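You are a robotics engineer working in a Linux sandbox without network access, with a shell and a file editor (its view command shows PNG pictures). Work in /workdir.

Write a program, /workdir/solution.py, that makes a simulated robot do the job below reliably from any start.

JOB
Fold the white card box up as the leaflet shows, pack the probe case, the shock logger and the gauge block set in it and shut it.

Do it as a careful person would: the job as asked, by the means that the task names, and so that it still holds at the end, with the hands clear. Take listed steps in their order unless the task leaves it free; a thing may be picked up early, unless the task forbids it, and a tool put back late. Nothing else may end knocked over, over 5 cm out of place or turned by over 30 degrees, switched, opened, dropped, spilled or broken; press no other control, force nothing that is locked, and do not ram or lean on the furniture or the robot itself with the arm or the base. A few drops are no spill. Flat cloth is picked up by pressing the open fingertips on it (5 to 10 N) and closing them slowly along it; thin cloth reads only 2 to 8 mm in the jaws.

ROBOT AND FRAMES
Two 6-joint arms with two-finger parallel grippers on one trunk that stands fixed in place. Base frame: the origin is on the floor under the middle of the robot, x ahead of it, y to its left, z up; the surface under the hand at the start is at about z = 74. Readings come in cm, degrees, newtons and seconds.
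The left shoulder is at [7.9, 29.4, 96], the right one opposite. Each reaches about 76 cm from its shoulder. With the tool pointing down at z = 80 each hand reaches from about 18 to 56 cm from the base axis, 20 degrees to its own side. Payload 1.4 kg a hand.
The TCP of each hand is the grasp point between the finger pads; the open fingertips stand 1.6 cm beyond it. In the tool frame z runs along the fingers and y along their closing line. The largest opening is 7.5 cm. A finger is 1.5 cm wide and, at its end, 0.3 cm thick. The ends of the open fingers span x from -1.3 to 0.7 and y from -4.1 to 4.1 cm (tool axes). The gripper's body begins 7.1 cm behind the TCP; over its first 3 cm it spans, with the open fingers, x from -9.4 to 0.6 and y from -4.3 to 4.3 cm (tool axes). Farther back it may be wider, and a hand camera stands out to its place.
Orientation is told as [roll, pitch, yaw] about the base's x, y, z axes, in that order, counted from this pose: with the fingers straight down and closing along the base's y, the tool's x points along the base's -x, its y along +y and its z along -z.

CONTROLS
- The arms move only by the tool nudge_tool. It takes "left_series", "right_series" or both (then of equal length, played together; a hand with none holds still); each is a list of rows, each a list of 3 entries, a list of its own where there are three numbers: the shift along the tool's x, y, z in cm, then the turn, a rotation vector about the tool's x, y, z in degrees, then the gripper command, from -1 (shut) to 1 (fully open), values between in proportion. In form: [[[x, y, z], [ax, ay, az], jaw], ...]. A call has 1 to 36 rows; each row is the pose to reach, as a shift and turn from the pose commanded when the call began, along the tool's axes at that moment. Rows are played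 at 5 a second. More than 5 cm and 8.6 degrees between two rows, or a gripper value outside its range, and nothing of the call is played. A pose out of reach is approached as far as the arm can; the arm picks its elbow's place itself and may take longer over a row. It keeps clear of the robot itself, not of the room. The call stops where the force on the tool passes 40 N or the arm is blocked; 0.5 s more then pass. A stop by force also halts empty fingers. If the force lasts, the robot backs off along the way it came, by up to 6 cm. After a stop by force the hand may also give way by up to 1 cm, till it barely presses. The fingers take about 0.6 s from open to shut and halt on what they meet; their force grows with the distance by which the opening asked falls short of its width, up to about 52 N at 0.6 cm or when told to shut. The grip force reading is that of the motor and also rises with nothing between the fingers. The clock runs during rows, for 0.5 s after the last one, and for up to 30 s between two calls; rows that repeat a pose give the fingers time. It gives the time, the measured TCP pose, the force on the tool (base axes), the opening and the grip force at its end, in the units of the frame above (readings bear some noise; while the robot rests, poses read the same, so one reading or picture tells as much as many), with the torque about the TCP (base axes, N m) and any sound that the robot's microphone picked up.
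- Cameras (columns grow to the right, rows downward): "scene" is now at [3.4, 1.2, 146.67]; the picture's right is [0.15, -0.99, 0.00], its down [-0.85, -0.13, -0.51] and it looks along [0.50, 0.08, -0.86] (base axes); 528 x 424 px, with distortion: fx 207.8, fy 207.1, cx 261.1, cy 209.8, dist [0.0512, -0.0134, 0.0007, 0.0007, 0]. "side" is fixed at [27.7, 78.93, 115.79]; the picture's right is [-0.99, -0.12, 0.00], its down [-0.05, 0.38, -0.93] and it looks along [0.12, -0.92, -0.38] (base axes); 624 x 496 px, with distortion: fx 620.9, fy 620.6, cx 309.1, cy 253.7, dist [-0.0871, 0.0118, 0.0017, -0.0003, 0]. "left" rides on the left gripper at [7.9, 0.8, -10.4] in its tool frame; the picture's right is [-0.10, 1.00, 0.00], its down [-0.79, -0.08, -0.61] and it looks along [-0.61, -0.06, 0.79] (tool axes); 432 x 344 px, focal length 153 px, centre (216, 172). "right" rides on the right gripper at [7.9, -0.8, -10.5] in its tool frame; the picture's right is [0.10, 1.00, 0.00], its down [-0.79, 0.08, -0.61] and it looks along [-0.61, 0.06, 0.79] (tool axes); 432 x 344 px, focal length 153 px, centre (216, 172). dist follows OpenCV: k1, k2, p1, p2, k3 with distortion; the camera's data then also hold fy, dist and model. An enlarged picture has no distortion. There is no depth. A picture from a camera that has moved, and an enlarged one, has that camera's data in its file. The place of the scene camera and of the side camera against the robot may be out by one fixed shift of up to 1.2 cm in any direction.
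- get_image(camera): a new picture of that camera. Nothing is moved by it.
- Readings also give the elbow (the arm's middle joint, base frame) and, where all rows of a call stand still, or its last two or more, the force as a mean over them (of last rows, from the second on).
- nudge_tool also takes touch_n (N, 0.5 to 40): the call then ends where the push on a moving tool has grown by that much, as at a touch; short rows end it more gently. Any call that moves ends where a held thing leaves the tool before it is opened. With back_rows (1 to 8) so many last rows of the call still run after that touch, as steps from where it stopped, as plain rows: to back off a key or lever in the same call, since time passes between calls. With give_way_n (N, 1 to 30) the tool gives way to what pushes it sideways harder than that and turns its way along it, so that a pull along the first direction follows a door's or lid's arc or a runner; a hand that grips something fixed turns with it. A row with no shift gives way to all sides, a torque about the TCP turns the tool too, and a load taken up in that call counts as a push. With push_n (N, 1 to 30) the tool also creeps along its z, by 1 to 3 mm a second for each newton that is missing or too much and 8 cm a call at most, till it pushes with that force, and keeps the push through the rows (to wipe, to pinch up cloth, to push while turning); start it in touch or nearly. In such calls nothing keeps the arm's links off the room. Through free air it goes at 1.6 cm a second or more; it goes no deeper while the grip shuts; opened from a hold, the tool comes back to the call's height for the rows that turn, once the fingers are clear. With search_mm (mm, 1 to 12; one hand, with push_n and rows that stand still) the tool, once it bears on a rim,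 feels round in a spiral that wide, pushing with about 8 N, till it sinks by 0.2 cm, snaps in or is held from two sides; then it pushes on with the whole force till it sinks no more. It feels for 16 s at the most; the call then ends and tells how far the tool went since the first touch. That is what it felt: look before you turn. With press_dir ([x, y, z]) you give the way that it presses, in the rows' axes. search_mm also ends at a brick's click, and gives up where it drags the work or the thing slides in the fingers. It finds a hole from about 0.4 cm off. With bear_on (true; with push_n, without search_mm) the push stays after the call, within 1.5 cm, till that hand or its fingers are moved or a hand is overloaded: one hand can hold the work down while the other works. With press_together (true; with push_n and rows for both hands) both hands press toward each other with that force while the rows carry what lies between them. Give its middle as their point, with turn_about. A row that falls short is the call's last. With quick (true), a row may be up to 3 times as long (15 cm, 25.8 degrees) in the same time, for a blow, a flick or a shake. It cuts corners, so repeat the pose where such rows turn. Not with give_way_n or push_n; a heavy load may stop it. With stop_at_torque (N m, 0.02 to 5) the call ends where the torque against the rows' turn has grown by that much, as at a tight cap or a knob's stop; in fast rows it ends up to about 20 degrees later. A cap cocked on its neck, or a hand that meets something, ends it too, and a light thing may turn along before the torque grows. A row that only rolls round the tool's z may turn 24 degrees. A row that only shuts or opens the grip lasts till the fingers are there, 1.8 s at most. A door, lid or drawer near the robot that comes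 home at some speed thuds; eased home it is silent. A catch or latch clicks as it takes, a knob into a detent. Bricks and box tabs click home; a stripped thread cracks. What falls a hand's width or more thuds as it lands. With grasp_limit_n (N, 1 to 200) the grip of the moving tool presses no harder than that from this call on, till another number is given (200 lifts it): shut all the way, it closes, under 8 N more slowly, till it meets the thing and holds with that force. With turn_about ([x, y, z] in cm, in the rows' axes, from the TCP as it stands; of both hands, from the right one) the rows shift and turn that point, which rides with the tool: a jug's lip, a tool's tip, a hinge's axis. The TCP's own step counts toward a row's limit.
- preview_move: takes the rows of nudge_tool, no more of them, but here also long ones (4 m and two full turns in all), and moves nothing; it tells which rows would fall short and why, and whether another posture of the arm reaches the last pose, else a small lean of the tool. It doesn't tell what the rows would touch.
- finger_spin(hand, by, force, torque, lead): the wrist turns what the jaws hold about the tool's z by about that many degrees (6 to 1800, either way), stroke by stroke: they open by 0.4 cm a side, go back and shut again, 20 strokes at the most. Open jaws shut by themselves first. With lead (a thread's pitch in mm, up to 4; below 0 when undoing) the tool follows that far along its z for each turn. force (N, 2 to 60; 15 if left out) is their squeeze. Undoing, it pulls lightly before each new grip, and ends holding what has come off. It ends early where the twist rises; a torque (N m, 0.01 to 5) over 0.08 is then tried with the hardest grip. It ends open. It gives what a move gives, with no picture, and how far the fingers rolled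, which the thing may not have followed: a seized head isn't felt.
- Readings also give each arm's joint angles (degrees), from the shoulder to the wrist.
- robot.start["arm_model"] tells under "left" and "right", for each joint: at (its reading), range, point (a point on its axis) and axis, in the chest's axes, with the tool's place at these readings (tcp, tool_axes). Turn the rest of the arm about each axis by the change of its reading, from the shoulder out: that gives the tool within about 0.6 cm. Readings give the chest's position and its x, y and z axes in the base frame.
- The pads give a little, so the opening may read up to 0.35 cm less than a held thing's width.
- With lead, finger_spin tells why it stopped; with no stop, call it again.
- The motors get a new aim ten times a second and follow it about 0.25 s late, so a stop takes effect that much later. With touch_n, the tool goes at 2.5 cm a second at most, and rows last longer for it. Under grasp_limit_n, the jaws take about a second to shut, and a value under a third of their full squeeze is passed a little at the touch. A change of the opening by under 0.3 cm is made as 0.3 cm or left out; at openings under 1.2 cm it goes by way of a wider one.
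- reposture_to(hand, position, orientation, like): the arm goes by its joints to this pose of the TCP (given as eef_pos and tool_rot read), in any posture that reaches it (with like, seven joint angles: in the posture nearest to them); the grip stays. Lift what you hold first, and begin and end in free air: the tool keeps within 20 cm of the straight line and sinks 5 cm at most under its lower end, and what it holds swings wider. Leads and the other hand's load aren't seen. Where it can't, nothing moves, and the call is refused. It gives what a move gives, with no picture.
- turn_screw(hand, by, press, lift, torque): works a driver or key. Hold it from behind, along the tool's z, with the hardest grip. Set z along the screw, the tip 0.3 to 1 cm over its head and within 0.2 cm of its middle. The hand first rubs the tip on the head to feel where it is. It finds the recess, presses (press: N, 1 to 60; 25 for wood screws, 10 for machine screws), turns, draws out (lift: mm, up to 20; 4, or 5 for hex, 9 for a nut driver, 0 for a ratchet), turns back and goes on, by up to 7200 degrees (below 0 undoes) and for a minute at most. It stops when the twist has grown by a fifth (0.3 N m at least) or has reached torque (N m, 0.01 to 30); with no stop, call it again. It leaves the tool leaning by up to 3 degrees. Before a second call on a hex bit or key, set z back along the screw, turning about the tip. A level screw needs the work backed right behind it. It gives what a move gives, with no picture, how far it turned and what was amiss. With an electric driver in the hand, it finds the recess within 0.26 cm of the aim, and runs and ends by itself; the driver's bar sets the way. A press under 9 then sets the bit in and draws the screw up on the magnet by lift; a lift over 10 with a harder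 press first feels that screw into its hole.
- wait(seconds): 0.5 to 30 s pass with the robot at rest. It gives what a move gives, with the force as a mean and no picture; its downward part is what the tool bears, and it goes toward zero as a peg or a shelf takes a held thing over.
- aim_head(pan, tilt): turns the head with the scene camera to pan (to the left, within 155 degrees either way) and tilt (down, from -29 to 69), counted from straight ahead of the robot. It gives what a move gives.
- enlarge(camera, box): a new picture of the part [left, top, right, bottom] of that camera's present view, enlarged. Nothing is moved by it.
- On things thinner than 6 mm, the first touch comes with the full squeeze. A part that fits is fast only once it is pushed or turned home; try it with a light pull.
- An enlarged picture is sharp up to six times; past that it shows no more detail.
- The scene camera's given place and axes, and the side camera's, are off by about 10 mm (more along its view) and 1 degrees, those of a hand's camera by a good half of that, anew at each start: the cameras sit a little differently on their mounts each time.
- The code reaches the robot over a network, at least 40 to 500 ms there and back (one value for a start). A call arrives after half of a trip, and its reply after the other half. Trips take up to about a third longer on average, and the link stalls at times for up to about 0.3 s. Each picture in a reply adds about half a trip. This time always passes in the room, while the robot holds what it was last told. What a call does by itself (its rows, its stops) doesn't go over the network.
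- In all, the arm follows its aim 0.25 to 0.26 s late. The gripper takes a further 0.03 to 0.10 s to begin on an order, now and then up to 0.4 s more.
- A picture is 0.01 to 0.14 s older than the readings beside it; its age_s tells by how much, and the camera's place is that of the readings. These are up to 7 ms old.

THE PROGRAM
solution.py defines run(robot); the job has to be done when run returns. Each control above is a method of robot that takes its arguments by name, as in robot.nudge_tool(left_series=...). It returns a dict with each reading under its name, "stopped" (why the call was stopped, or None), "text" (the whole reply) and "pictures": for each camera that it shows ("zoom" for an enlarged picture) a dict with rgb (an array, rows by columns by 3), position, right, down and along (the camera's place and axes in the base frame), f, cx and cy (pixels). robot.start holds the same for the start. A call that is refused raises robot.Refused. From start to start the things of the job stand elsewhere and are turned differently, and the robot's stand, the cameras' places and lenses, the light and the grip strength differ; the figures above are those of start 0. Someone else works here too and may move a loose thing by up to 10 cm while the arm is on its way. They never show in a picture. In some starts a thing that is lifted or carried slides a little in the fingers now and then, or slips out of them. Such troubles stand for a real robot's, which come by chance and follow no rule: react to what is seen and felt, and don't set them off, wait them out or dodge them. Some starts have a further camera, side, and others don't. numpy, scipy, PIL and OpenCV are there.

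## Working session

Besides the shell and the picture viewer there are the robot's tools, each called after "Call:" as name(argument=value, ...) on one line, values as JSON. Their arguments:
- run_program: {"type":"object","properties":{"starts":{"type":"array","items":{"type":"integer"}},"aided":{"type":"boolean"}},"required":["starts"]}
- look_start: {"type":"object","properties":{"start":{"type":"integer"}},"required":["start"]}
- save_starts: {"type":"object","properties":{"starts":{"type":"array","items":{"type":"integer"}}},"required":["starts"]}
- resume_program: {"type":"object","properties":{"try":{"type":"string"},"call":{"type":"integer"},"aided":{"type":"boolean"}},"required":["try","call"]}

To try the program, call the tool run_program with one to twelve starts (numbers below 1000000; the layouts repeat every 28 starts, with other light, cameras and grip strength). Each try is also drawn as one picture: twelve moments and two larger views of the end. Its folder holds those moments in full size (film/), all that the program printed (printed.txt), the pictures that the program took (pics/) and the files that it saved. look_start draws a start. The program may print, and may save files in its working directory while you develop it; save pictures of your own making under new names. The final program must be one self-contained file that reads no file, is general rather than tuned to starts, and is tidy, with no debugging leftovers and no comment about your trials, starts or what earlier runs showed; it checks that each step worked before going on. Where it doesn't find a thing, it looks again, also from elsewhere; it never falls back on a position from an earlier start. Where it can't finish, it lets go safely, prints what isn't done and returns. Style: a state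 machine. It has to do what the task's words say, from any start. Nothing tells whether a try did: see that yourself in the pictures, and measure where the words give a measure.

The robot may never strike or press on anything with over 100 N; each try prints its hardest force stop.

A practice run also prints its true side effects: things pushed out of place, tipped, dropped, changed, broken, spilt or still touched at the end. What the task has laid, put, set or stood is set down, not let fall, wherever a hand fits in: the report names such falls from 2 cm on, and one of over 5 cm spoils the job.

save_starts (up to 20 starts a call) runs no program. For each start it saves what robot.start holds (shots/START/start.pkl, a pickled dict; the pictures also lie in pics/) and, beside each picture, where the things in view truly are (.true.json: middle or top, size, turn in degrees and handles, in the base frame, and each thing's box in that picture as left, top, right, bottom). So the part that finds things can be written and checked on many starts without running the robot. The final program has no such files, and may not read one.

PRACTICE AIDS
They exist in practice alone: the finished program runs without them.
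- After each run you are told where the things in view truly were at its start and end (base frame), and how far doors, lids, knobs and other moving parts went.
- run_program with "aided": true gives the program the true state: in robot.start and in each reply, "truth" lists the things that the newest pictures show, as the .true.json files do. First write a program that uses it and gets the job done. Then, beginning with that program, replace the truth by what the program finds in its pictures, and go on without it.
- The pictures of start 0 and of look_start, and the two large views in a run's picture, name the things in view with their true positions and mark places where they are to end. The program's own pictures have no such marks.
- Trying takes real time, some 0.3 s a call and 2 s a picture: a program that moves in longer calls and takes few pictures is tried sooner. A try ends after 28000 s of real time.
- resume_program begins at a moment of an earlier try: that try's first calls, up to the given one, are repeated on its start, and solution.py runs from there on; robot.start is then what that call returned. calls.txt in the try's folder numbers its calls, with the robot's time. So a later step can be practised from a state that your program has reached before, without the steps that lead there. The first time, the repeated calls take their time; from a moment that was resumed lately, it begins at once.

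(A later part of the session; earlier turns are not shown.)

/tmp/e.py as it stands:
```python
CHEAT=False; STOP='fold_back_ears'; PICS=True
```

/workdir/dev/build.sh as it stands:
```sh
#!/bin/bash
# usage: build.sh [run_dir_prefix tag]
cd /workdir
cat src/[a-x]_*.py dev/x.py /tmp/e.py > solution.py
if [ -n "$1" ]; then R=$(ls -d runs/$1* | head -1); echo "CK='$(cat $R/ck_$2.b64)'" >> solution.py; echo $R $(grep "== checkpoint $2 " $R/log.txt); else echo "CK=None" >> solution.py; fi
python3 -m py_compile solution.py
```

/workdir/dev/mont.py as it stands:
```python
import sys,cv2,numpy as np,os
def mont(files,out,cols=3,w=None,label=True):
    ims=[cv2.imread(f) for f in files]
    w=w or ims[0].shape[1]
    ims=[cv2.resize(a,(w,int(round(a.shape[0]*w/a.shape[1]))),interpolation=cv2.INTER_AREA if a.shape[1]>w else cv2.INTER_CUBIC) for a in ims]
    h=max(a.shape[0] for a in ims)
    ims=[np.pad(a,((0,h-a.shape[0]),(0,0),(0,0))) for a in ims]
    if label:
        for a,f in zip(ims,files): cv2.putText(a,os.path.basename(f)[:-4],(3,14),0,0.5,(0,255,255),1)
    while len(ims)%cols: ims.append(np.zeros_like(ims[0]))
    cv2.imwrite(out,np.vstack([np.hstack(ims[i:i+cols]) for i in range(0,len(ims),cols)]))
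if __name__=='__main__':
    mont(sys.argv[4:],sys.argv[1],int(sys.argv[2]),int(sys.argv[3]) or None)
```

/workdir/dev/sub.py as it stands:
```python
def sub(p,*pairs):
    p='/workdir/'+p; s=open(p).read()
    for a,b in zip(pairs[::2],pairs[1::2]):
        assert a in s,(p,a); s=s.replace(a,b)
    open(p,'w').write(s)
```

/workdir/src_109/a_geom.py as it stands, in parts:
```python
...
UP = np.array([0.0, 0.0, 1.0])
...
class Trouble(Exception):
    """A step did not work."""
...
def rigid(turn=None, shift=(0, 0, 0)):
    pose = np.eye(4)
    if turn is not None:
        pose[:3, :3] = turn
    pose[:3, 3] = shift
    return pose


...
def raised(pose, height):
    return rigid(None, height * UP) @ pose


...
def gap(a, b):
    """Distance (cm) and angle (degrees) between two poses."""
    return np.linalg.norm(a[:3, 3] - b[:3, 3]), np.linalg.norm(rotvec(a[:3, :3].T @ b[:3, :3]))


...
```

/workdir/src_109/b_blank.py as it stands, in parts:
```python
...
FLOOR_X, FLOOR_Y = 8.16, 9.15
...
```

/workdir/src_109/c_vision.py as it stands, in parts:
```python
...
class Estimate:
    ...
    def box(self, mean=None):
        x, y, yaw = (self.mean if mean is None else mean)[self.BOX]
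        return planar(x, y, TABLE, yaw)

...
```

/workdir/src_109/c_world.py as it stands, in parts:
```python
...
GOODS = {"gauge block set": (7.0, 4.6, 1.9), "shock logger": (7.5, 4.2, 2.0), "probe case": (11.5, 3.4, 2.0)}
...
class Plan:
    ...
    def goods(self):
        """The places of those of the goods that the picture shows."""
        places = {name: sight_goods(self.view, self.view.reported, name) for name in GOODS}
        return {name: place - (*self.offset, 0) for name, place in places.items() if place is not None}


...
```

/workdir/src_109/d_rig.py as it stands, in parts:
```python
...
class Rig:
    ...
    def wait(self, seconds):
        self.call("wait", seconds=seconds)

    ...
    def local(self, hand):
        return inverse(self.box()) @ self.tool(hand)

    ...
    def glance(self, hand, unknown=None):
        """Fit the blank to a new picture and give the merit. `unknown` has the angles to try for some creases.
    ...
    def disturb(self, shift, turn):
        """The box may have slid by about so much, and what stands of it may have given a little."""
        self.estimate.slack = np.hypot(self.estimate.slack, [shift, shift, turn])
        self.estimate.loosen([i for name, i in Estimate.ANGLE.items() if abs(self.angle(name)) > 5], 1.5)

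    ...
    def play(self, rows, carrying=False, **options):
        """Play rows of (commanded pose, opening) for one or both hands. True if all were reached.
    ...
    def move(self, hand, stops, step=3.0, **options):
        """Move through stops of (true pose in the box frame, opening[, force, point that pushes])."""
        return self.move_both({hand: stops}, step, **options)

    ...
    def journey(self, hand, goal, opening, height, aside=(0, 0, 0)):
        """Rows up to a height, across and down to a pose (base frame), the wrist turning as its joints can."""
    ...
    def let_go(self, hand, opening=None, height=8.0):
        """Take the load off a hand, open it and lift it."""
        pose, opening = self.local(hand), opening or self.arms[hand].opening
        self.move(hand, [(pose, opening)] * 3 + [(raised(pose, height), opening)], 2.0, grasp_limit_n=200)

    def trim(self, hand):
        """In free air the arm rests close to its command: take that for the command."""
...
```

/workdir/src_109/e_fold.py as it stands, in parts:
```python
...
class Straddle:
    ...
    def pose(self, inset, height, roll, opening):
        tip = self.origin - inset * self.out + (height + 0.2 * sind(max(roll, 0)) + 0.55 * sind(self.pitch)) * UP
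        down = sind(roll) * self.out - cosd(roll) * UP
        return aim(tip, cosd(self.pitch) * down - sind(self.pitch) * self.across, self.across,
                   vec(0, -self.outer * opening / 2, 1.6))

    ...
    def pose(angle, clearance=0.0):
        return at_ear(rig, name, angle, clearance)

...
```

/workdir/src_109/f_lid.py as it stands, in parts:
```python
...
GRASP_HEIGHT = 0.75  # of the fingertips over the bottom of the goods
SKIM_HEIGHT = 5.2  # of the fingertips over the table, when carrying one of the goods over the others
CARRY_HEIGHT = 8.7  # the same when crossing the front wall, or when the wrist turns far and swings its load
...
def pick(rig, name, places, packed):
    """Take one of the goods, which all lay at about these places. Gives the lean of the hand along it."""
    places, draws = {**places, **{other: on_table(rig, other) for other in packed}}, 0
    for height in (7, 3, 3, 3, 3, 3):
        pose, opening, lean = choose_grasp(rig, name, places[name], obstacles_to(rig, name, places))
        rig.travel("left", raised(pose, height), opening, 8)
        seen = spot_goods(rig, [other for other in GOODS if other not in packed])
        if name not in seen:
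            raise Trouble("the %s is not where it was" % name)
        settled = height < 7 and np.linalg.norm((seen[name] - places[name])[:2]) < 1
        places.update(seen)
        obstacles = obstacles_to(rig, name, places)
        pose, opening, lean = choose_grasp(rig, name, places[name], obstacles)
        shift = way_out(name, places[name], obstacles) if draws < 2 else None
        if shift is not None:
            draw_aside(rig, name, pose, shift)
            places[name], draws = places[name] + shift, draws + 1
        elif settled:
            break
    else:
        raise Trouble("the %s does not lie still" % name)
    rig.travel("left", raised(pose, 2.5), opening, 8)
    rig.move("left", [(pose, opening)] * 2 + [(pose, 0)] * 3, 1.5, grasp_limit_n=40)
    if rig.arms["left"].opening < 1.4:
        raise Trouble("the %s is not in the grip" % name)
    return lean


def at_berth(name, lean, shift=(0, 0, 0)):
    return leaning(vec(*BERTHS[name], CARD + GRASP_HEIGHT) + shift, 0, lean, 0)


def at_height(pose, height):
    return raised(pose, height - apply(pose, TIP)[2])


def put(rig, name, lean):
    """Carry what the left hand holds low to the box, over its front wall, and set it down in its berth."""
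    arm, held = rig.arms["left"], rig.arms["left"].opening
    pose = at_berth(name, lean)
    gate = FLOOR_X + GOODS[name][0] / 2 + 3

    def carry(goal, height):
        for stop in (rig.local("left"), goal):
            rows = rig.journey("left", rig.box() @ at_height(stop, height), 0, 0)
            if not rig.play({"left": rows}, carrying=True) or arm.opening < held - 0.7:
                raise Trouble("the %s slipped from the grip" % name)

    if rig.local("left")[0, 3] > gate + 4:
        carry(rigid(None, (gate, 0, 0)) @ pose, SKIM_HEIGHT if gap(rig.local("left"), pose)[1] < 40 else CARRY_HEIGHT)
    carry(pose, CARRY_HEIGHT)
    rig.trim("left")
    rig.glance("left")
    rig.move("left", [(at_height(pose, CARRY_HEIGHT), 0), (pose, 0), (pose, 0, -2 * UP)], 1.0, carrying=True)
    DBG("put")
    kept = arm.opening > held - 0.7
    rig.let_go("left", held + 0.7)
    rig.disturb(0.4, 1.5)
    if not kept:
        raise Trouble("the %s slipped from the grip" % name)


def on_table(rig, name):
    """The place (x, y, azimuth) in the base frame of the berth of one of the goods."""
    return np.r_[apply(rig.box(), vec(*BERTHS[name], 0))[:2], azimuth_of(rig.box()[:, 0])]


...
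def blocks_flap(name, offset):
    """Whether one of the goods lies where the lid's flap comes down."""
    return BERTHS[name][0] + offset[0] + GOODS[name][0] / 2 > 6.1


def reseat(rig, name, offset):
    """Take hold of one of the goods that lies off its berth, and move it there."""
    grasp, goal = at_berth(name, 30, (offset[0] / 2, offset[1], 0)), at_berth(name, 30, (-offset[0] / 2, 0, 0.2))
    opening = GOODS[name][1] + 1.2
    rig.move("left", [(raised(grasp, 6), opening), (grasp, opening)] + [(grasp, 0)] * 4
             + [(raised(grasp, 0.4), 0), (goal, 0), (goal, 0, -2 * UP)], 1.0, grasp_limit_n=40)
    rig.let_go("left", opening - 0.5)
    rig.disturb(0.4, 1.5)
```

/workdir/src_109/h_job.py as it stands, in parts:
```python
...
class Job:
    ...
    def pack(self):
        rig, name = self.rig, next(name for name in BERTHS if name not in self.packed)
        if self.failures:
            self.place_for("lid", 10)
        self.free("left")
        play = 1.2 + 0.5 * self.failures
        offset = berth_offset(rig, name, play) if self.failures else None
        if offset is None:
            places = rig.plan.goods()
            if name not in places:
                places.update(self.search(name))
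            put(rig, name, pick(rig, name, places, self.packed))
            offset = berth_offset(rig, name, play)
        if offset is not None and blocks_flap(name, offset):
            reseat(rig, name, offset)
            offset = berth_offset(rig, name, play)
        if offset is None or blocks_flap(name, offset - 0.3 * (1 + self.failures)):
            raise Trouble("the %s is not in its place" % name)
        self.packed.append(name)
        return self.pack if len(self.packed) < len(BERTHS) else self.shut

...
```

View /tmp/a.png

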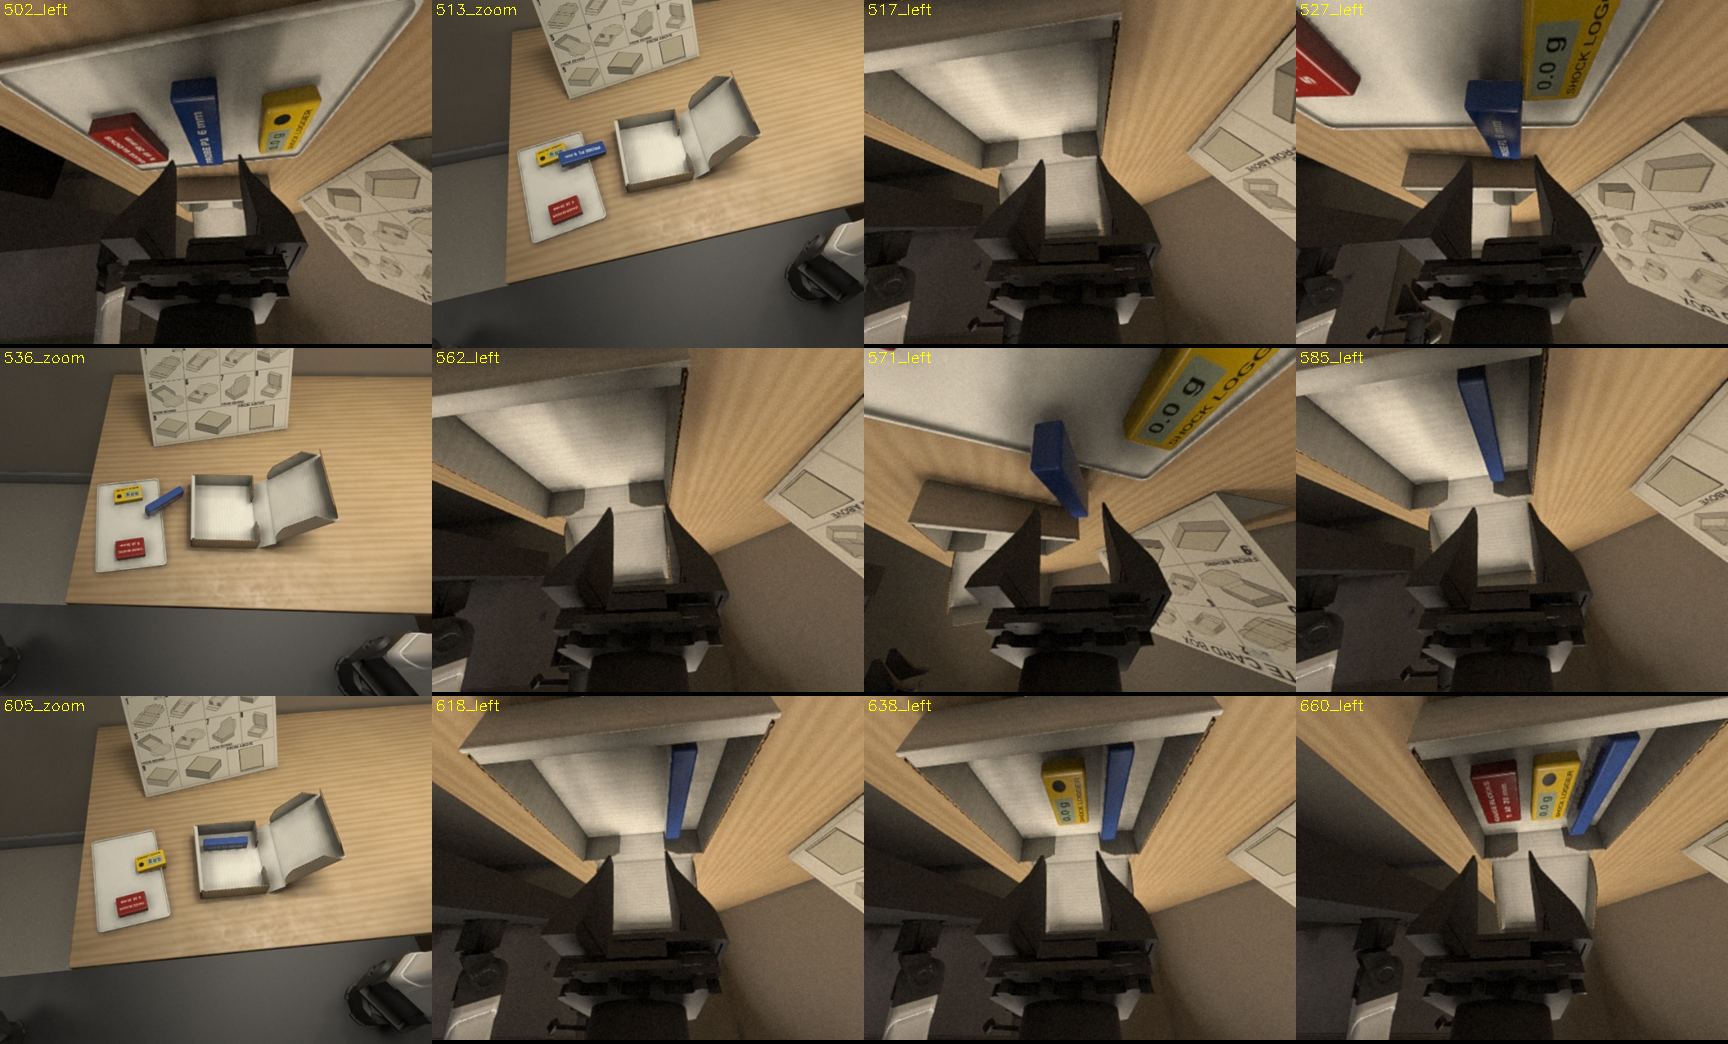

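```bash
cd /workdir; diff src_096/f_lid.py src/f_lid.py | head -120; grep -l "slipped" runs/*/printed.txt runs/*/log.txt 2>/dev/null | tr '\n' ' '
```

```text
132c132,133
< BERTHS = {"probe case": (-1.0, -5.4), "shock logger": (0.0, -0.4), "gauge block set": (0.0, 5.1)}
---
> FINGER_ROOM = 2.2  # least gap beside one of the goods for a finger to go into
> BERTHS = {"probe case": (-1.0, -5.1), "shock logger": (0.0, -0.1), "gauge block set": (0.0, 5.3)}
170,171c171,172
< def spot_goods(rig, name):
<     """Where the left hand's camera sees one of the goods, or None."""
---
> def spot_goods(rig, names):
>     """The places of those of these goods that the left hand's camera sees."""
176c177,178
<     return sight_goods(view, view.camera, name)
---
>     places = {name: sight_goods(view, view.camera, name) for name in names}
>     return {name: place for name, place in places.items() if place is not None}
179,182c181,210
< def pick(rig, name, place, obstacles):
<     """Take one of the goods, which lay at about this place. Gives the lean of the hand along it."""
<     for height in (7, 3, 3, 3):
<         pose, opening, lean = choose_grasp(rig, name, place, obstacles)
---
> def obstacles_to(rig, name, places):
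>     """Points (base frame) of the box and of the other goods."""
>     tops = [top_of(other, place) for other, place in places.items() if other != name]
>     return np.vstack(tops + [apply(rig.box(), card_points(rig.estimate.angles()))])
> 
> 
> def way_out(name, place, obstacles):
>     """The shift (base frame) that one of the goods needs to leave room for a finger on both sides; or None."""
>     along, across, up = apply(inverse(planar(place[0], place[1], TABLE, place[2])), obstacles).T
>     beside = across[(np.abs(along) < 1.8) & (up > 1) & (up < 6)]
>     left, right = (np.min(side * beside[side * beside > 0], initial=20) - GOODS[name][1] / 2 for side in (1, -1))
>     if min(left, right) > FINGER_ROOM or abs(left - right) < 1.5:
>         return None
>     return np.sign(left - right) * min(3.3 - min(left, right), abs(left - right) / 2) * heading(place[2] + 90)
> 
> 
> def draw_aside(rig, name, grasp, shift):
>     """Press the shut fingertips on one of the goods and slide it."""
>     top, shift = raised(grasp, GOODS[name][2] - GRASP_HEIGHT), shift @ rig.box()[:3, :3]
>     rig.travel("left", raised(top, 2), 0, 8)
>     rig.move("left", [(top, 0)] + [(top, 0, -5 * UP)] * 3 + [(rigid(None, shift) @ top, 0, 3 * unit(shift) - 5 * UP)] * 2, 0.5)
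>     DBG("drawn aside")
>     rig.let_go("left", height=3)
> 
> 
> def pick(rig, name, places, packed):
>     """Take one of the goods, which all lay at about these places. Gives the lean of the hand along it."""
>     places, draws = {**places, **{other: on_table(rig, other) for other in packed}}, 0
>     for height in (7, 3, 3, 3, 3, 3):
>         pose, opening, lean = choose_grasp(rig, name, places[name], obstacles_to(rig, name, places))
184,185c212,213
<         seen = spot_goods(rig, name)
<         if seen is None:
---
>         seen = spot_goods(rig, [other for other in GOODS if other not in packed])
>         if name not in seen:
187,188c215,223
<         moved, place = np.linalg.norm(seen[:2] - place[:2]), seen
<         if height < 7 and moved < 1:
---
>         settled = height < 7 and np.linalg.norm((seen[name] - places[name])[:2]) < 1
>         places.update(seen)
>         obstacles = obstacles_to(rig, name, places)
>         pose, opening, lean = choose_grasp(rig, name, places[name], obstacles)
>         shift = way_out(name, places[name], obstacles) if draws < 2 else None
>         if shift is not None:
>             draw_aside(rig, name, pose, shift)
>             places[name], draws = places[name] + shift, draws + 1
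>         elif settled:
190c225,226
<     pose, opening, lean = choose_grasp(rig, name, place, obstacles)
---
>     else:
>         raise Trouble("the %s does not lie still" % name)
```

```bash
cd /workdir; grep -B6 -A12 "slipped" runs/092_start34/log.txt | cut -c1-200 | sed 's/s+=.*//' | head -40; grep -B5 -A3 "slipped" runs/086_start0/log.txt | cut -c1-200 | sed 's/s+=.*//' | head -24; ls runs/110_start138/pics | grep zoom.png | tr '\n' ' '
```

```text
   goods shock logger [37.8, 12.8, 75.4] -85.0 0 err (array([-0.7, -0.6]), -2)
   goods probe case [45.5, 13.0, 75.4] -92.0 0 err (array([-0.7, -0.5]), -3)
1123 #480 lag [ 0.1  0.7 -0.7  0.5 -0.3 -0.1]
   goods probe case [45.5, 13.0, 75.4] -92.0 0 err (array([ 0.3, -0.1]), 0)
   goods probe case [45.5, 13.0, 75.4] -92.0 0 err (array([ 0.3, -0.3]), 0)
   >> #490 stopped in row 7 (left hand): the held thing left the tool; the commanded pose is now the measured one
1137 #492 TROUBLE the probe case slipped from the grip: l [16.8 -6.2  4. ] [16.8 -6.2  4. ] w0.0 g26 F[ 0  0 -1]  F=90 T=83 I=96(92) B=43 L=7? fl=63? 
1146 #497 survey [ 40.4 -11.2  92. ] 0.78
1151 #499 look l m0.88 box 41.4 -11.8 y92 t0 (+0.4 +0.0 +0)| F=90 T=83 I=96(93) B=43 L=7? fl=63? 
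== again pack
1151 #499 place lid: [ 41.8 -11.8  91.6] 2.3 -> [ 40. -12.  90.] 0.6
   goods gauge block set [53.2, 13.1, 75.3] -87.0 0 err (array([-1.2, -0.7]), -2)
   goods shock logger [37.8, 12.8, 75.4] -85.0 0 err (array([-0.9, -0.7]), -1)
   goods probe case [46.2, 5.3, 75.9] -87.0 5 err (array([-0.4, -0.4]), 3)
   goods probe case [46.2, 5.3, 75.9] -87.0 5 err (array([ 0.4, -0.3]), -1)
   goods probe case [46.2, 5.3, 75.9] -87.0 5 err (array([ 0.4, -0.3]), -1)
1160 #507 lag [-0.  -0.1  0.7 -0.5  0.1  0.2]
1169 #511 lag [ 0.1  1.3 -4.   1.5  0.2  0.4]
1170 #513 look l m0.81 box 41.4 -11.8 y92 t0 (+0.6 -0.0 -1)| F=90 T=83 I=96(92) B=43 L=7? fl=63? 
   goods gauge block set [44.8, -10.1, 75.2] -89.0 0 err (array([ 0.4, -0.6]), -3)
   goods shock logger [33.2, 22.9, 75.4] -84.0 0 err (array([-0.3,  0.8]), -1)
   goods shock logger [33.2, 22.9, 75.4] -84.0 0 err (array([-0.1, -0. ]), 0)
   goods shock logger [33.2, 22.9, 75.4] -84.0 0 err (array([-0.2, -0.1]), -1)
   >> #411 stopped in row 5 (left hand): the held thing left the tool; the commanded pose is now the measured one
1038 #413 TROUBLE the shock logger slipped from the grip: l [25.7  7.1  7.4] [25.7  7.1  7.4] w0.0 g0 F[0 0 1]  F=90 T=82 I=98(92) B=43? L=7? fl=70 
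1046 #418 survey [39.2 -8.8 89. ] 0.72
1052 #421 look r m0.77 box 40.1 -10.9 y89 t0 (+0.7 +0.7 +0)| F=90 T=82 I=98(92) B=43? L=7 fl=70? 
== again pack
005_zoom.png 008_zoom.png 010_zoom.png 017_zoom.png 020_zoom.png 533_zoom.png 
```

```bash
cd /workdir; R=runs/110_start138/pics; ls $R | sort -n | grep png | awk -F_ '$1>505 && $1<560' | tr '\n' ' '; python3 dev/mont.py /tmp/a.png 3 500 $R/533_zoom.png $(ls $R/*_left.png | awk -F'[/_]' '$5>512 && $5<560' | head -8); cat runs/110_start139/printed.txt; sed -n 1,140p runs/110_start139/calls.txt | grep -n "aim_head"
```

```text
514_left.png 518_left.png 523_left.png 532_scene.png 533_zoom.png 535_left.png 537_left.png 538_left.png 542_left.png 547_left.png 554_left.png 559_left.png Could not fold sides: a hand was held up on its way back.
The box is folded, packed and shut.
2:2 5.5 s aim_head
65:65 139.7 s aim_head
```

View /tmp/a.png

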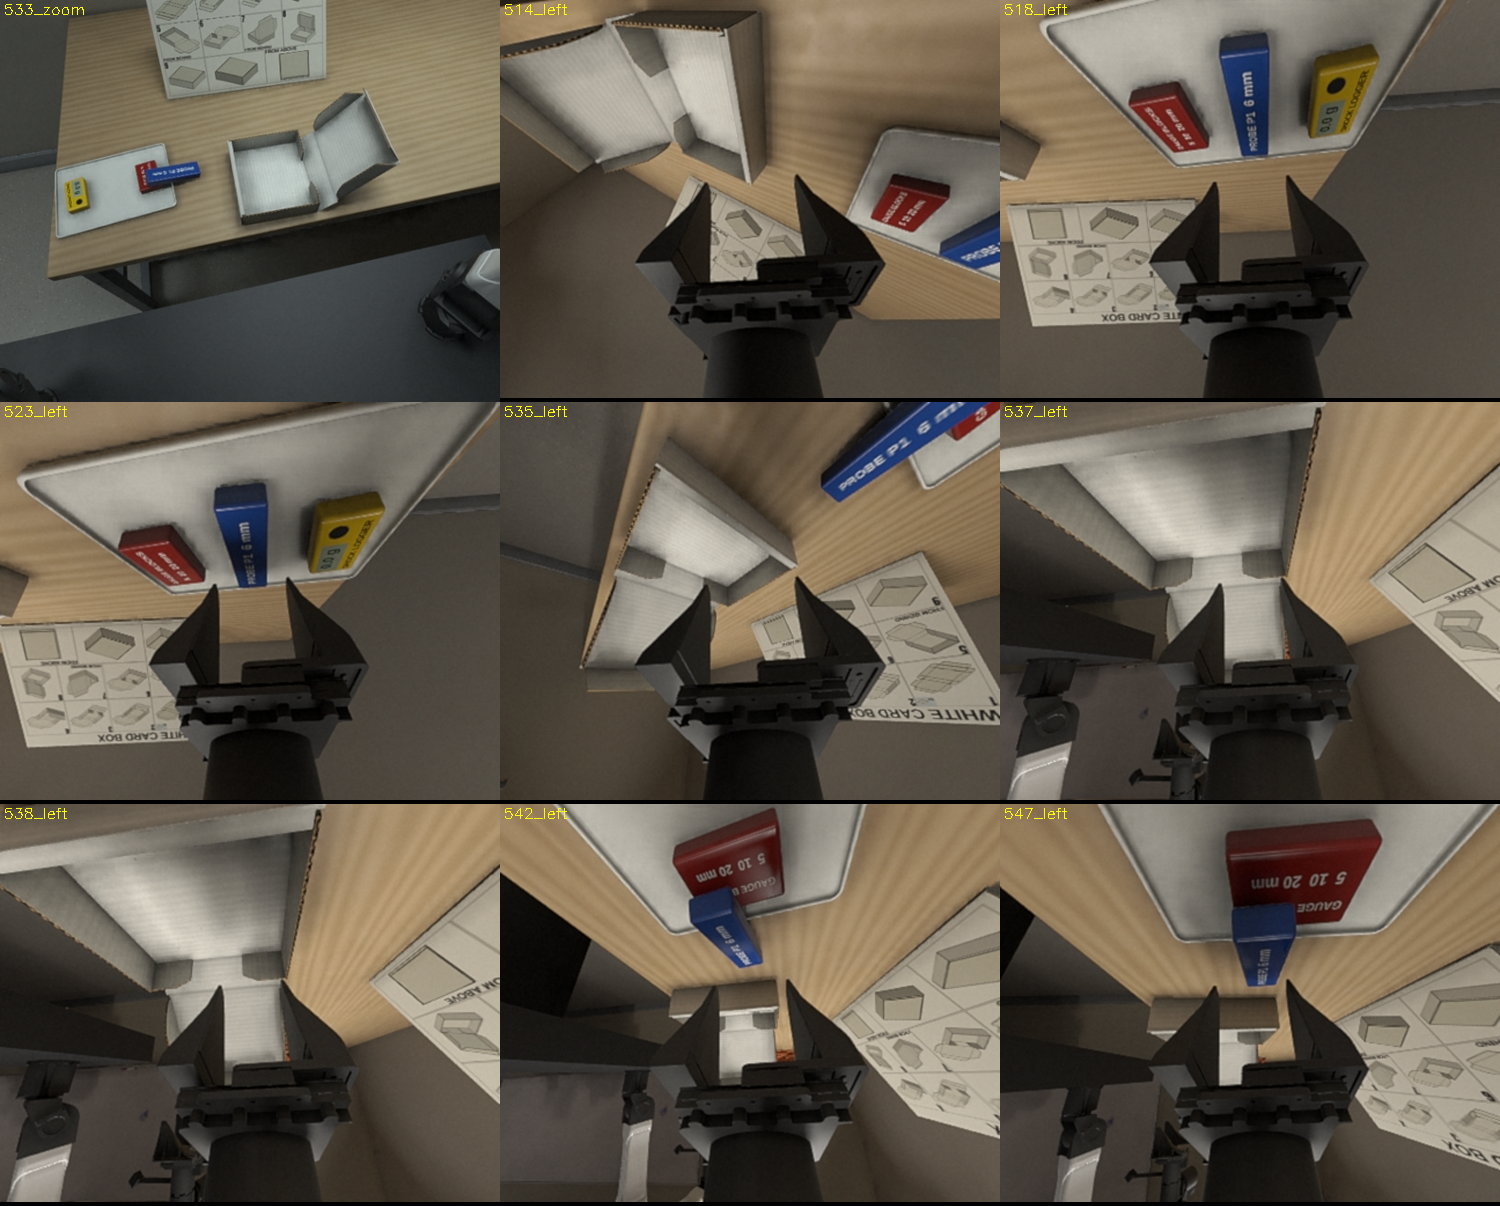

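```bash
cd /workdir; sed -n 48,66p runs/110_start139/calls.txt | tr '\n' ';'; echo "CHEAT=False; STOP='fold_front_ears'; PICS=False" > /tmp/e.py; dev/build.sh
```

```text
48 98.4 s get_image;49 100.2 s nudge_tool;50 100.6 s get_image;51 105.0 s nudge_tool;52 106.6 s nudge_tool;53 108.3 s nudge_tool;54 109.7 s nudge_tool;55 111.2 s nudge_tool;56 119.0 s wait;57 123.0 s nudge_tool;58 124.5 s nudge_tool;59 124.8 s get_image;60 128.2 s nudge_tool;61 129.4 s nudge_tool;62 131.0 s nudge_tool;63 133.4 s nudge_tool;64 138.2 s nudge_tool;65 139.7 s aim_head;66 140.1 s get_image;
```

Call:
run_program(starts=[139], aided=true)

```text
start 139: the program ran to its end; ended at 292 s after 126 calls; force stops 0; side effects: none; picture: runs/111_start139/film.png
truly, at the start (base frame, cm): white card box middle [37.6, -15.8, 74.1], turned 142.0 degrees; probe case middle [49.1, 17.9, 75.4], turned -1.0 degrees; white card box inside top [37.5, -15.9, 74.3], turned 142.0 degrees; shock logger middle [49.3, 10.2, 75.4], turned 6.0 degrees; gauge block set middle [48.9, 25.6, 75.3], turned 4.0 degrees; white card box right side middle [28.5, -8.6, 74.1], turned to 0.0 degrees (shut 90.0, open 0.0); white card box right back ear middle [21.9, -16.9, 74.1], turned to 0.0 degrees (shut 90.0, open 0.0); white card box right front ear middle [35.1, -0.1, 74.1], turned to -0.0 degrees (shut 90.0, open 0.0); white card box back wall middle [31.0, -24.1, 74.1], turned to -0.0 degrees (shut 90.0, open 0.0); white card box front wall middle [44.2, -7.4, 74.1], turned to -0.0 degrees (shut 90.0, open 0.0); white card box right lid wing middle [16.2, -25.7, 74.1], turned to 0.0 degrees (shut 90.0, open 0.0); white card box wall top middle [45.9, -5.2, 74.1], turned to -0.0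 degrees (shut 90.0, open 0.0); white card box inner wall middle [47.6, -3.1, 74.1], turned to -0.0 degrees (shut 90.0, open 0.0); white card box lid middle [24.7, -32.0, 74.1], turned to -0.0 degrees (shut 90.0, open 0.0); white card box left side middle [46.7, -23.0, 74.1], turned to 0.0 degrees (shut 90.0, open 0.0); white card box left back ear middle [40.1, -31.3, 74.1], turned to 0.0 degrees (shut 90.0, open 0.0)
truly, at the end (base frame, cm): white card box middle [39.2, -15.9, 74.2], turned 173.0 degrees; probe case middle [49.1, 17.9, 75.4], turned -1.0 degrees; white card box inside top [39.2, -16.0, 74.3], turned 173.0 degrees; shock logger middle [49.3, 10.2, 75.4], turned 6.0 degrees; gauge block set middle [48.9, 25.6, 75.3], turned 4.0 degrees; white card box left side middle [48.1, -16.9, 76.6], turned to 94.2 degrees (shut 90.0, open 0.0); white card box inner wall middle [41.1, 0.2, 74.1], turned to 0.3 degrees (shut 90.0, open 0.0); white card box wall top middle [40.8, -2.5, 74.2], turned to -0.3 degrees (shut 90.0, open 0.0); white card box left back ear middle [48.5, -27.1, 76.7], turned to -36.7 degrees (shut 90.0, open 0.0); white card box front wall middle [40.5, -5.3, 74.2], turned to 0.0 degrees (shut 90.0, open 0.0); white card box right front ear middle [30.6, -4.1, 76.6], turned to -13.6 degrees (shut 90.0, open 0.0); white card box back wall middle [37.9, -26.4, 74.1], turned to 0.0 degrees (shut 90.0, open 0.0); white card box left front ear middle [51.0, -7.1, 76.7], turned to -36.4 degrees (shut 90.0, open 0.0); white card box right side middle [30.0, -14.7, 76.6], turned to 88.1 degrees (shut 90.0, open 0.0); white card box right back ear middle [28.1, -25.1, 76.6], turned to -13.9 degrees (shut 90.0, open 0.0); white card box left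 lid wing middle [47.1, -38.0, 74.2], turned to 0.2 degrees (shut 90.0, open 0.0)
truly, parts that move: white card box right side turns from 90 (shut) to 0 (open) degrees: 0 at the start, 0 to 149 on the way, 88.1 at the end; white card box right back ear turns from 90 (shut) to 0 (open) degrees: 0 at the start, -30.9 to 0.1 on the way, -13.9 at the end; white card box right front ear turns from 90 (shut) to 0 (open) degrees: -0 at the start, -30.4 to -0 on the way, -13.6 at the end; white card box back wall turns from 90 (shut) to 0 (open) degrees: -0 at the start, -0.5 to 0.2 on the way, 0 at the end; white card box front wall turns from 90 (shut) to 0 (open) degrees: -0 at the start, -1 to 0.3 on the way, 0 at the end; white card box right lid wing turns from 90 (shut) to 0 (open) degrees: 0 at the start, 0 to 0 on the way, 0 at the end; white card box wall top turns from 90 (shut) to 0 (open) degrees: -0 at the start, -0.3 to 0.2 on the way, -0.3 at the end; white card box inner wall turns from 90 (shut) to 0 (open) degrees: -0 at the start, -0 to 0.8 on the way, 0.3 at the end
```

```bash
cd /workdir; grep -n ">>\|TROUBLE\|place" runs/111_start139/log.txt | cut -c1-260
```

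```text
6:25 #15 place side+: [ 38.4 -15.8  53.3] 9.8 -> [ 40.   -17.    53.32] 10.2
7:25 #15 place side-: [ 38.4 -15.8  53.3] 9.8 -> [ 39.   -17.    53.32] 9.9
8:25 #15 place side+: [ 38.4 -15.8  53.3] 9.8 -> [ 40.   -17.    53.32] 10.2
18:   >> #44 stopped in row 7 (right hand): the held thing left the tool; the commanded pose is now the measured one
24:127 #60 place side-: [ 37.8 -15.   53.9] 19.6 -> [ 40. -15.  87.] 1.8
27:148 #68 place side-: [ 39.6 -15.   86.7] 1.8 -> [ 40. -15.  87.] 1.8
40:   >> #98 stopped in row 9 (right hand): the arm was blocked (hand on something outside); the commanded pose is now the measured one
```

```bash
cd /workdir; python3 - <<'E'
exec(open('/workdir/dev/sub.py').read())
s=open('src/f_lid.py').read()
a=s.index('def put(rig, name, lean):'); b=s.index('def on_table(rig, name):')
s=s[:a]+'''def holds_goods(rig):
    return rig.arms["left"].opening > 1.4


def bring(rig, name, pose):
    """Carry what the left hand holds low to the box, over its front wall, and down to a pose."""
    def check(arrived):
        if not (arrived and holds_goods(rig)):
            raise Trouble("the %s slipped in the grip" % name)

    def carry(goal, height):
        for stop in (rig.local("left"), goal):
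            check(rig.play({"left": rig.journey("left", rig.box() @ at_height(stop, height), 0, 0)}, carrying=True))

    gate = FLOOR_X + GOODS[name][0] / 2 + 3
    if rig.local("left")[0, 3] > gate + 4:
        carry(rigid(None, (gate, 0, 0)) @ pose, SKIM_HEIGHT if gap(rig.local("left"), pose)[1] < 40 else CARRY_HEIGHT)
    carry(pose, CARRY_HEIGHT)
    rig.trim("left")
    rig.glance("left")
    check(rig.move("left", [(at_height(pose, CARRY_HEIGHT), 0), (pose, 0), (pose, 0, -2 * UP)], 1.0, carrying=True))


def put(rig, name, lean):
    """Set what the left hand holds down in its berth; or else, if it is still held, on whatever is under it."""
    try:
        bring(rig, name, at_berth(name, lean))
    except Trouble:
        rig.wait(1)
        if holds_goods(rig):
            rig.move("left", [(at_height(rig.local("left"), GRASP_HEIGHT), 0)], 0.5, carrying=True, touch_n=15)
        raise
    finally:
        DBG("put")
        rig.let_go("left", rig.arms["left"].opening + 0.7)
        rig.disturb(0.4, 1.5)


'''+s[b:]
open('src/f_lid.py','w').write(s)
sub('src/f_lid.py','''    if rig.arms["left"].opening < 1.4:
        raise Trouble("the %s is not in the grip" % name)''','''    if not holds_goods(rig):
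        raise Trouble("the %s is not in the grip" % name)''','[(raised(grasp, 0.4), 0), (goal, 0)','[(raised(grasp, 1), 0), (goal, 0)')
sub('src/h_job.py','''        if offset is None:
            places = rig.plan.goods()''','''        fallen_in = offset is not None
        if not fallen_in:
            places = rig.plan.goods()''','if offset is not None and blocks_flap(name, offset):','if fallen_in or offset is not None and blocks_flap(name, offset):')
E
tail -12 src/f_lid.py; grep -n "def pack" -A24 src/h_job.py
```

```text
    """Whether one of the goods lies where the lid's flap comes down."""
    return BERTHS[name][0] + offset[0] + GOODS[name][0] / 2 > 6.1


def reseat(rig, name, offset):
    """Take hold of one of the goods that lies off its berth, and move it there."""
    grasp, goal = at_berth(name, 30, (offset[0] / 2, offset[1], 0)), at_berth(name, 30, (-offset[0] / 2, 0, 0.2))
    opening = GOODS[name][1] + 1.2
    rig.move("left", [(raised(grasp, 6), opening), (grasp, opening)] + [(grasp, 0)] * 4
             + [(raised(grasp, 1), 0), (goal, 0), (goal, 0, -2 * UP)], 1.0, grasp_limit_n=40)
    rig.let_go("left", opening - 0.5)
    rig.disturb(0.4, 1.5)
278:    def pack(self):
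279-        rig, name = self.rig, next(name for name in BERTHS if name not in self.packed)
280-        if self.failures:
281-            self.place_for("lid", 10)
282-        self.free("left")
283-        play = 1.2 + 0.5 * self.failures
284-        offset = berth_offset(rig, name, play) if self.failures else None
285-        fallen_in = offset is not None
286-        if not fallen_in:
287-            places = rig.plan.goods()
288-            if name not in places:
289-                places.update(self.search(name))
290-            put(rig, name, pick(rig, name, places, self.packed))
291-            offset = berth_offset(rig, name, play)
292-        if fallen_in or offset is not None and blocks_flap(name, offset):
293-            reseat(rig, name, offset)
294-            offset = berth_offset(rig, name, play)
295-        if offset is None or blocks_flap(name, offset - 0.3 * (1 + self.failures)):
296-            raise Trouble("the %s is not in its place" % name)
297-        self.packed.append(name)
298-        return self.pack if len(self.packed) < len(BERTHS) else self.shut
299-
300-    def shut(self):
301-        rig = self.rig
302-        if rig.doubts("lid"):
```

Call:
save_starts(starts=[162])

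```text
shots/162: start.pkl, pics/000_scene.true.json, pics/000_right.true.json, pics/000_left.true.json, pics/000_side.true.json
```

```bash
cd /workdir; cat runs/09[0-6]*/log.txt | grep -c " put:"; cat runs/09[0-6]*/log.txt | grep -B1 " put:" | grep ">>" | cut -c1-200 | head; sed -n 452,460p runs/110_start162/calls.txt; echo "CHEAT=False; STOP='shut'; PICS=True" > /tmp/e.py
python3 dev/afresh.py 162 pack "setup((40,-11,90),sp=89,sm=89,fep=90,fem=90,bep=90,bem=90,F=89.5,T=83,I=96,B=43,L=6,fl=69,wp=96,wm=92); g.clicks=2"
```

```text
126
452 1098.2 s nudge_tool
453 1099.7 s nudge_tool
454 1102.1 s nudge_tool
455 1103.1 s nudge_tool
456 1105.4 s nudge_tool
457 1109.5 s nudge_tool
458 1110.8 s aim_head
459 1111.0 s get_image
460 1111.3 s enlarge
```

Call:
resume_program(try="110_start162", call=457, aided=true)

```text
start 162: the program ran to its end; ended at 1282 s after 138 calls; force stops 0; side effects: none; picture: runs/113_start162/film.png
truly, at the start (base frame, cm): white card box middle [38.8, -15.6, 74.1], turned 148.0 degrees; probe case middle [39.3, 13.1, 75.4], turned 96.0 degrees; white card box inside top [38.7, -15.7, 74.3], turned 148.0 degrees; shock logger middle [47.0, 14.3, 75.4], turned 103.0 degrees; gauge block set middle [31.7, 11.9, 75.3], turned 101.0 degrees; white card box back wall middle [33.2, -24.6, 74.1], turned to -0.0 degrees (shut 90.0, open 0.0); white card box right side middle [29.0, -9.4, 74.1], turned to 0.0 degrees (shut 90.0, open 0.0); white card box right back ear middle [23.4, -18.4, 74.1], turned to 0.0 degrees (shut 90.0, open 0.0); white card box front wall middle [44.4, -6.6, 74.1], turned to -0.0 degrees (shut 90.0, open 0.0); white card box left side middle [48.6, -21.7, 74.1], turned to 0.0 degrees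 (shut 90.0, open 0.0); white card box wall top middle [45.9, -4.2, 74.1], turned to -0.0 degrees (shut 90.0, open 0.0); white card box right front ear middle [34.7, -0.3, 74.1], turned to -0.0 degrees (shut 90.0, open 0.0); white card box left back ear middle [43.0, -30.7, 74.1], turned to 0.0 degrees (shut 90.0, open 0.0); white card box inner wall middle [47.4, -1.9, 74.1], turned to 0.0 degrees (shut 90.0, open 0.0); white card box lid middle [27.8, -33.1, 74.1], turned to 0.0 degrees (shut 90.0, open 0.0); white card box left front ear middle [54.3, -12.6, 74.1], turned to -0.0 degrees (shut 90.0, open 0.0)
truly, at the end (base frame, cm): white card box middle [42.2, -10.8, 74.1], turned -180.0 degrees; probe case middle [47.2, -10.3, 75.3], turned 92.0 degrees; white card box inside top [42.2, -11.0, 74.3], turned -180.0 degrees; shock logger middle [42.4, -10.6, 75.3], turned 89.0 degrees; gauge block set middle [37.1, -10.6, 75.2], turned 90.0 degrees; white card box right side middle [33.0, -10.8, 76.6], turned to 88.9 degrees (shut 90.0, open 0.0); white card box wall top middle [42.2, -3.0, 79.1], turned to 85.0 degrees (shut 90.0, open 0.0); white card box right front ear middle [35.9, -3.0, 76.7], turned to 89.6 degrees (shut 90.0, open 0.0); white card box inner wall middle [42.2, -3.3, 76.7], turned to 94.1 degrees (shut 90.0, open 0.0); white card box front wall middle [42.2, -2.6, 76.6], turned to 89.4 degrees (shut 90.0, open 0.0); white card box right back ear middle [35.8, -18.6, 76.6], turned to 91.2 degrees (shut 90.0, open 0.0); white card box left front ear middle [48.4, -3.0, 76.6], turned to 89.6 degrees (shut 90.0, open 0.0); white card box back wall middle [42.2, -20.8, 75.8], turned to 43.1 degrees (shut 90.0, open 0.0); white card box left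 side middle [51.4, -10.8, 76.6], turned to 89.5 degrees (shut 90.0, open 0.0); white card box left back ear middle [48.6, -18.5, 76.6], turned to 92.0 degrees (shut 90.0, open 0.0); white card box right lid wing middle [33.7, -26.3, 84.8], turned to 96.8 degrees (shut 90.0, open 0.0)
truly, parts that move: white card box back wall turns from 90 (shut) to 0 (open) degrees: -0 at the start, -0.9 to 90.6 on the way, 43.1 at the end; white card box right side turns from 90 (shut) to 0 (open) degrees: 0 at the start, 0 to 149 on the way, 88.9 at the end; white card box right back ear turns from 90 (shut) to 0 (open) degrees: 0 at the start, -30.9 to 153.3 on the way, 91.2 at the end; white card box front wall turns from 90 (shut) to 0 (open) degrees: -0 at the start, -4.6 to 90.7 on the way, 89.4 at the end; white card box left side turns from 90 (shut) to 0 (open) degrees: 0 at the start, 0 to 150.8 on the way, 89.5 at the end; white card box wall top turns from 90 (shut) to 0 (open) degrees: -0 at the start, -0.3 to 97.7 on the way, 85 at the end; white card box right front ear turns from 90 (shut) to 0 (open) degrees: -0 at the start, -30.3 to 154.8 on the way, 89.6 at the end; white card box left back ear turns from 90 (shut) to 0 (open) degrees: 0 at the start, -37.6 to 154.8 on the way, 92 at the end
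Could not pack: the probe case slipped in the grip.
Could not pack: the shock logger slipped in the grip.
```

```bash
cd /workdir; cut -c1-230 runs/113_start162/log.txt | sed 's/s+=.*//; s/F=[0-9].*//' | grep -v " lag "
```

```text
== find_blank
1111 #5 survey [ 42. -10.  93.] 0.80
1120 #11 look l m0.88 twice box 42.2 -10.8 y90 t0 (+0.5 +0.9 +2)| 
1121 #13 look l m0.89 box 42.2 -10.8 y90 t0 (+0.6 +0.9 +2)| 
== pack
   goods gauge block set [31.7, 12.1, 75.3] 101.0 0 err (array([-0.3,  1. ]), -2)
   goods shock logger [47.0, 14.4, 75.4] 102.0 0 err (array([-0. ,  1.1]), -2)
   goods probe case [44.9, 6.7, 76.5] 104.0 15 err (array([0.7, 1.1]), -7)
   goods gauge block set [31.7, 12.1, 75.3] 101.0 0 err (array([0.7, 1.8]), -2)
   goods shock logger [47.0, 14.4, 75.4] 102.0 0 err (array([0.7, 2.2]), 0)
   goods probe case [44.9, 6.7, 76.5] 104.0 15 err (array([0.6, 0. ]), 1)
   goods gauge block set [31.7, 12.1, 75.3] 101.0 0 err (array([0.6, 0.1]), -52)
   goods shock logger [47.0, 14.4, 75.4] 102.0 0 err (array([0.4, 2.1]), 2)
   goods probe case [44.9, 6.7, 76.5] 104.0 15 err (array([ 0.9, -0.6]), 3)
   >> #25 stopped in row 6 (left hand): the held thing left the tool; the commanded pose is now the measured one
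1138 #28 put: l [17.  -3.7  8.1] [16.9 -3.7  8.1] w0.1 g0 F[0 0 0]  
1141 #30 TROUBLE the probe case slipped in the grip: l [17.2 -4.  15.8] [17.  -3.2 15.8] w0.8 g0 F[ 1  2 -1]  
1146 #34 survey [ 42.   -10.    91.56] 0.80
1153 #37 look l m0.85 box 42.2 -10.8 y90 t0 (+0.6 +0.8 +1)| 
== again pack
1153 #37 place lid: [ 42.8 -10.   91.2] 3.1 -> [ 40. -12.  90.] 0.6
1160 #42 look l m0.88 twice box 42.2 -10.8 y90 t0 (+1.3 +1.1 +4)| 
1160 #43 berth 0.00 0.00
   goods gauge block set [31.7, 12.1, 75.3] 101.0 0 err (array([-0.3,  1.1]), -2)
   goods shock logger [47.0, 14.4, 75.4] 102.0 0 err (array([-0.1,  1.2]), 0)
   goods probe case [45.3, 5.5, 76.0] 113.0 10 err (array([0.4, 1.1]), -2)
   goods gauge block set [31.7, 12.1, 75.3] 101.0 0 err (array([-0.4, -0.4]), 86)
   goods shock logger [47.0, 14.4, 75.4] 102.0 0 err (array([0., 2.]), 4)
   goods probe case [45.3, 5.5, 76.0] 113.0 10 err (array([1.1, 0.4]), 4)
   goods gauge block set [31.7, 12.1, 75.3] 101.0 0 err None
   goods shock logger [47.0, 14.4, 75.4] 102.0 0 err (array([-0.2,  1.7]), 4)
   goods probe case [45.3, 5.5, 76.0] 113.0 10 err (array([ 0.9, -0. ]), 3)
1178 #58 look l m0.80 box 42.2 -10.8 y90 t0 (+1.3 +1.1 +4)| 
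1182 #60 put: l [ 0.7 -8.   1.2] [ 0.5 -4.6  1.2] w3.4 g36 F[6 5 0]  
1187 #64 look l m0.91 box 42.2 -10.8 y90 t0 (+1.2 +1.1 +4)| 
1187 #65 berth 0.78 0.00
== again pack
   goods gauge block set [31.7, 12.1, 75.3] 101.0 0 err (array([-0.3,  1.1]), -2)
   goods shock logger [47.0, 14.4, 75.4] 102.0 0 err (array([-0.1,  1.2]), 0)
   goods probe case [47.2, -10.3, 75.3] 92.0 0 err (array([-1.5, 16.9]), 19)
   goods gauge block set [31.7, 12.1, 75.3] 101.0 0 err (array([1. , 0.6]), -4)
   goods shock logger [47.0, 14.4, 75.4] 102.0 0 err (array([0.9, 1.8]), 4)
   goods gauge block set [31.7, 12.1, 75.3] 101.0 0 err (array([0.9, 0.5]), -7)
   goods shock logger [47.0, 14.4, 75.4] 102.0 0 err (array([0.9, 1.7]), 3)
   >> #77 stopped in row 6 (left hand): the held thing left the tool; the commanded pose is now the measured one
1205 #80 put: l [16.1  0.1  4.8] [16.1  0.1  4.8] w0.0 g0 F[0 0 0]  
1207 #82 TROUBLE the shock logger slipped in the grip: l [16.2 -0.  12.5] [16.2  0.6 12.5] w0.6 g0 F[ 1  0 -2]  
1213 #86 survey [ 42.  -10.4  91.1] 0.77
1218 #88 look l m0.84 box 42.2 -10.8 y90 t0 (+1.4 +0.8 +4)| 
== again pack
1218 #88 place lid: [ 43.6 -10.   94. ] 3.4 -> [ 40. -11.  90.] 0.6
1223 #91 look l m0.90 box 42.2 -10.8 y90 t0 (+1.5 +1.0 +4)| 
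1223 #92 berth 0.00 0.00
   goods gauge block set [31.7, 12.1, 75.3] 100.0 0 err (array([-0.2,  0.9]), -1)
   goods shock logger [41.3, 9.4, 75.4] 104.0 0 err (array([-0.1,  0.7]), -1)
   goods probe case [47.2, -10.3, 75.3] 92.0 0 err (array([0.4, 0.5]), 0)
   goods gauge block set [31.7, 12.1, 75.3] 100.0 0 err (array([1.3, 0.5]), 0)
   goods shock logger [41.3, 9.4, 75.4] 104.0 0 err (array([1.5, 1.2]), 4)
   goods gauge block set [31.7, 12.1, 75.3] 100.0 0 err (array([1. , 0.3]), -2)
   goods shock logger [41.3, 9.4, 75.4] 104.0 0 err (array([1.2, 1. ]), 3)
1243 #108 look l m0.87 box 42.2 -10.8 y90 t0 (+1.5 +1.1 +4)| 
1246 #110 put: l [ 1.1 -3.8  1.3] [0.9 0.3 1.3] w4.1 g33 F[ 0 -1  3]  
1250 #113 look l m0.88 box 42.2 -10.8 y90 t0 (+1.6 +1.1 +4)| 
1250 #114 berth 0.84 0.00
== again pack
   goods gauge block set [31.7, 12.1, 75.3] 100.0 0 err (array([-0.2,  0.9]), -1)
   goods shock logger [42.4, -10.6, 75.3] 89.0 0 err (array([-1.2, 20.7]), 14)
   goods probe case [47.2, -10.3, 75.3] 92.0 0 err (array([0.4, 0.5]), 0)
   goods gauge block set [31.7, 12.1, 75.3] 100.0 0 err (array([1.3, 1.2]), 4)
   goods gauge block set [31.7, 12.1, 75.3] 100.0 0 err (array([1.2, 1. ]), 4)
1272 #131 look l m0.83 box 42.2 -10.8 y90 t0 (+1.3 +1.1 +3)| 
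1275 #133 put: l [0.7 1.7 1.3] [0.5 6.2 1.3] w4.5 g37 F[-1 -1  2]  
1280 #137 look l m0.91 box 42.2 -10.8 y90 t0 (+1.2 +1.1 +3)| 
1280 #138 berth 1.02 0.00
== shut
real 841 t 1280
```

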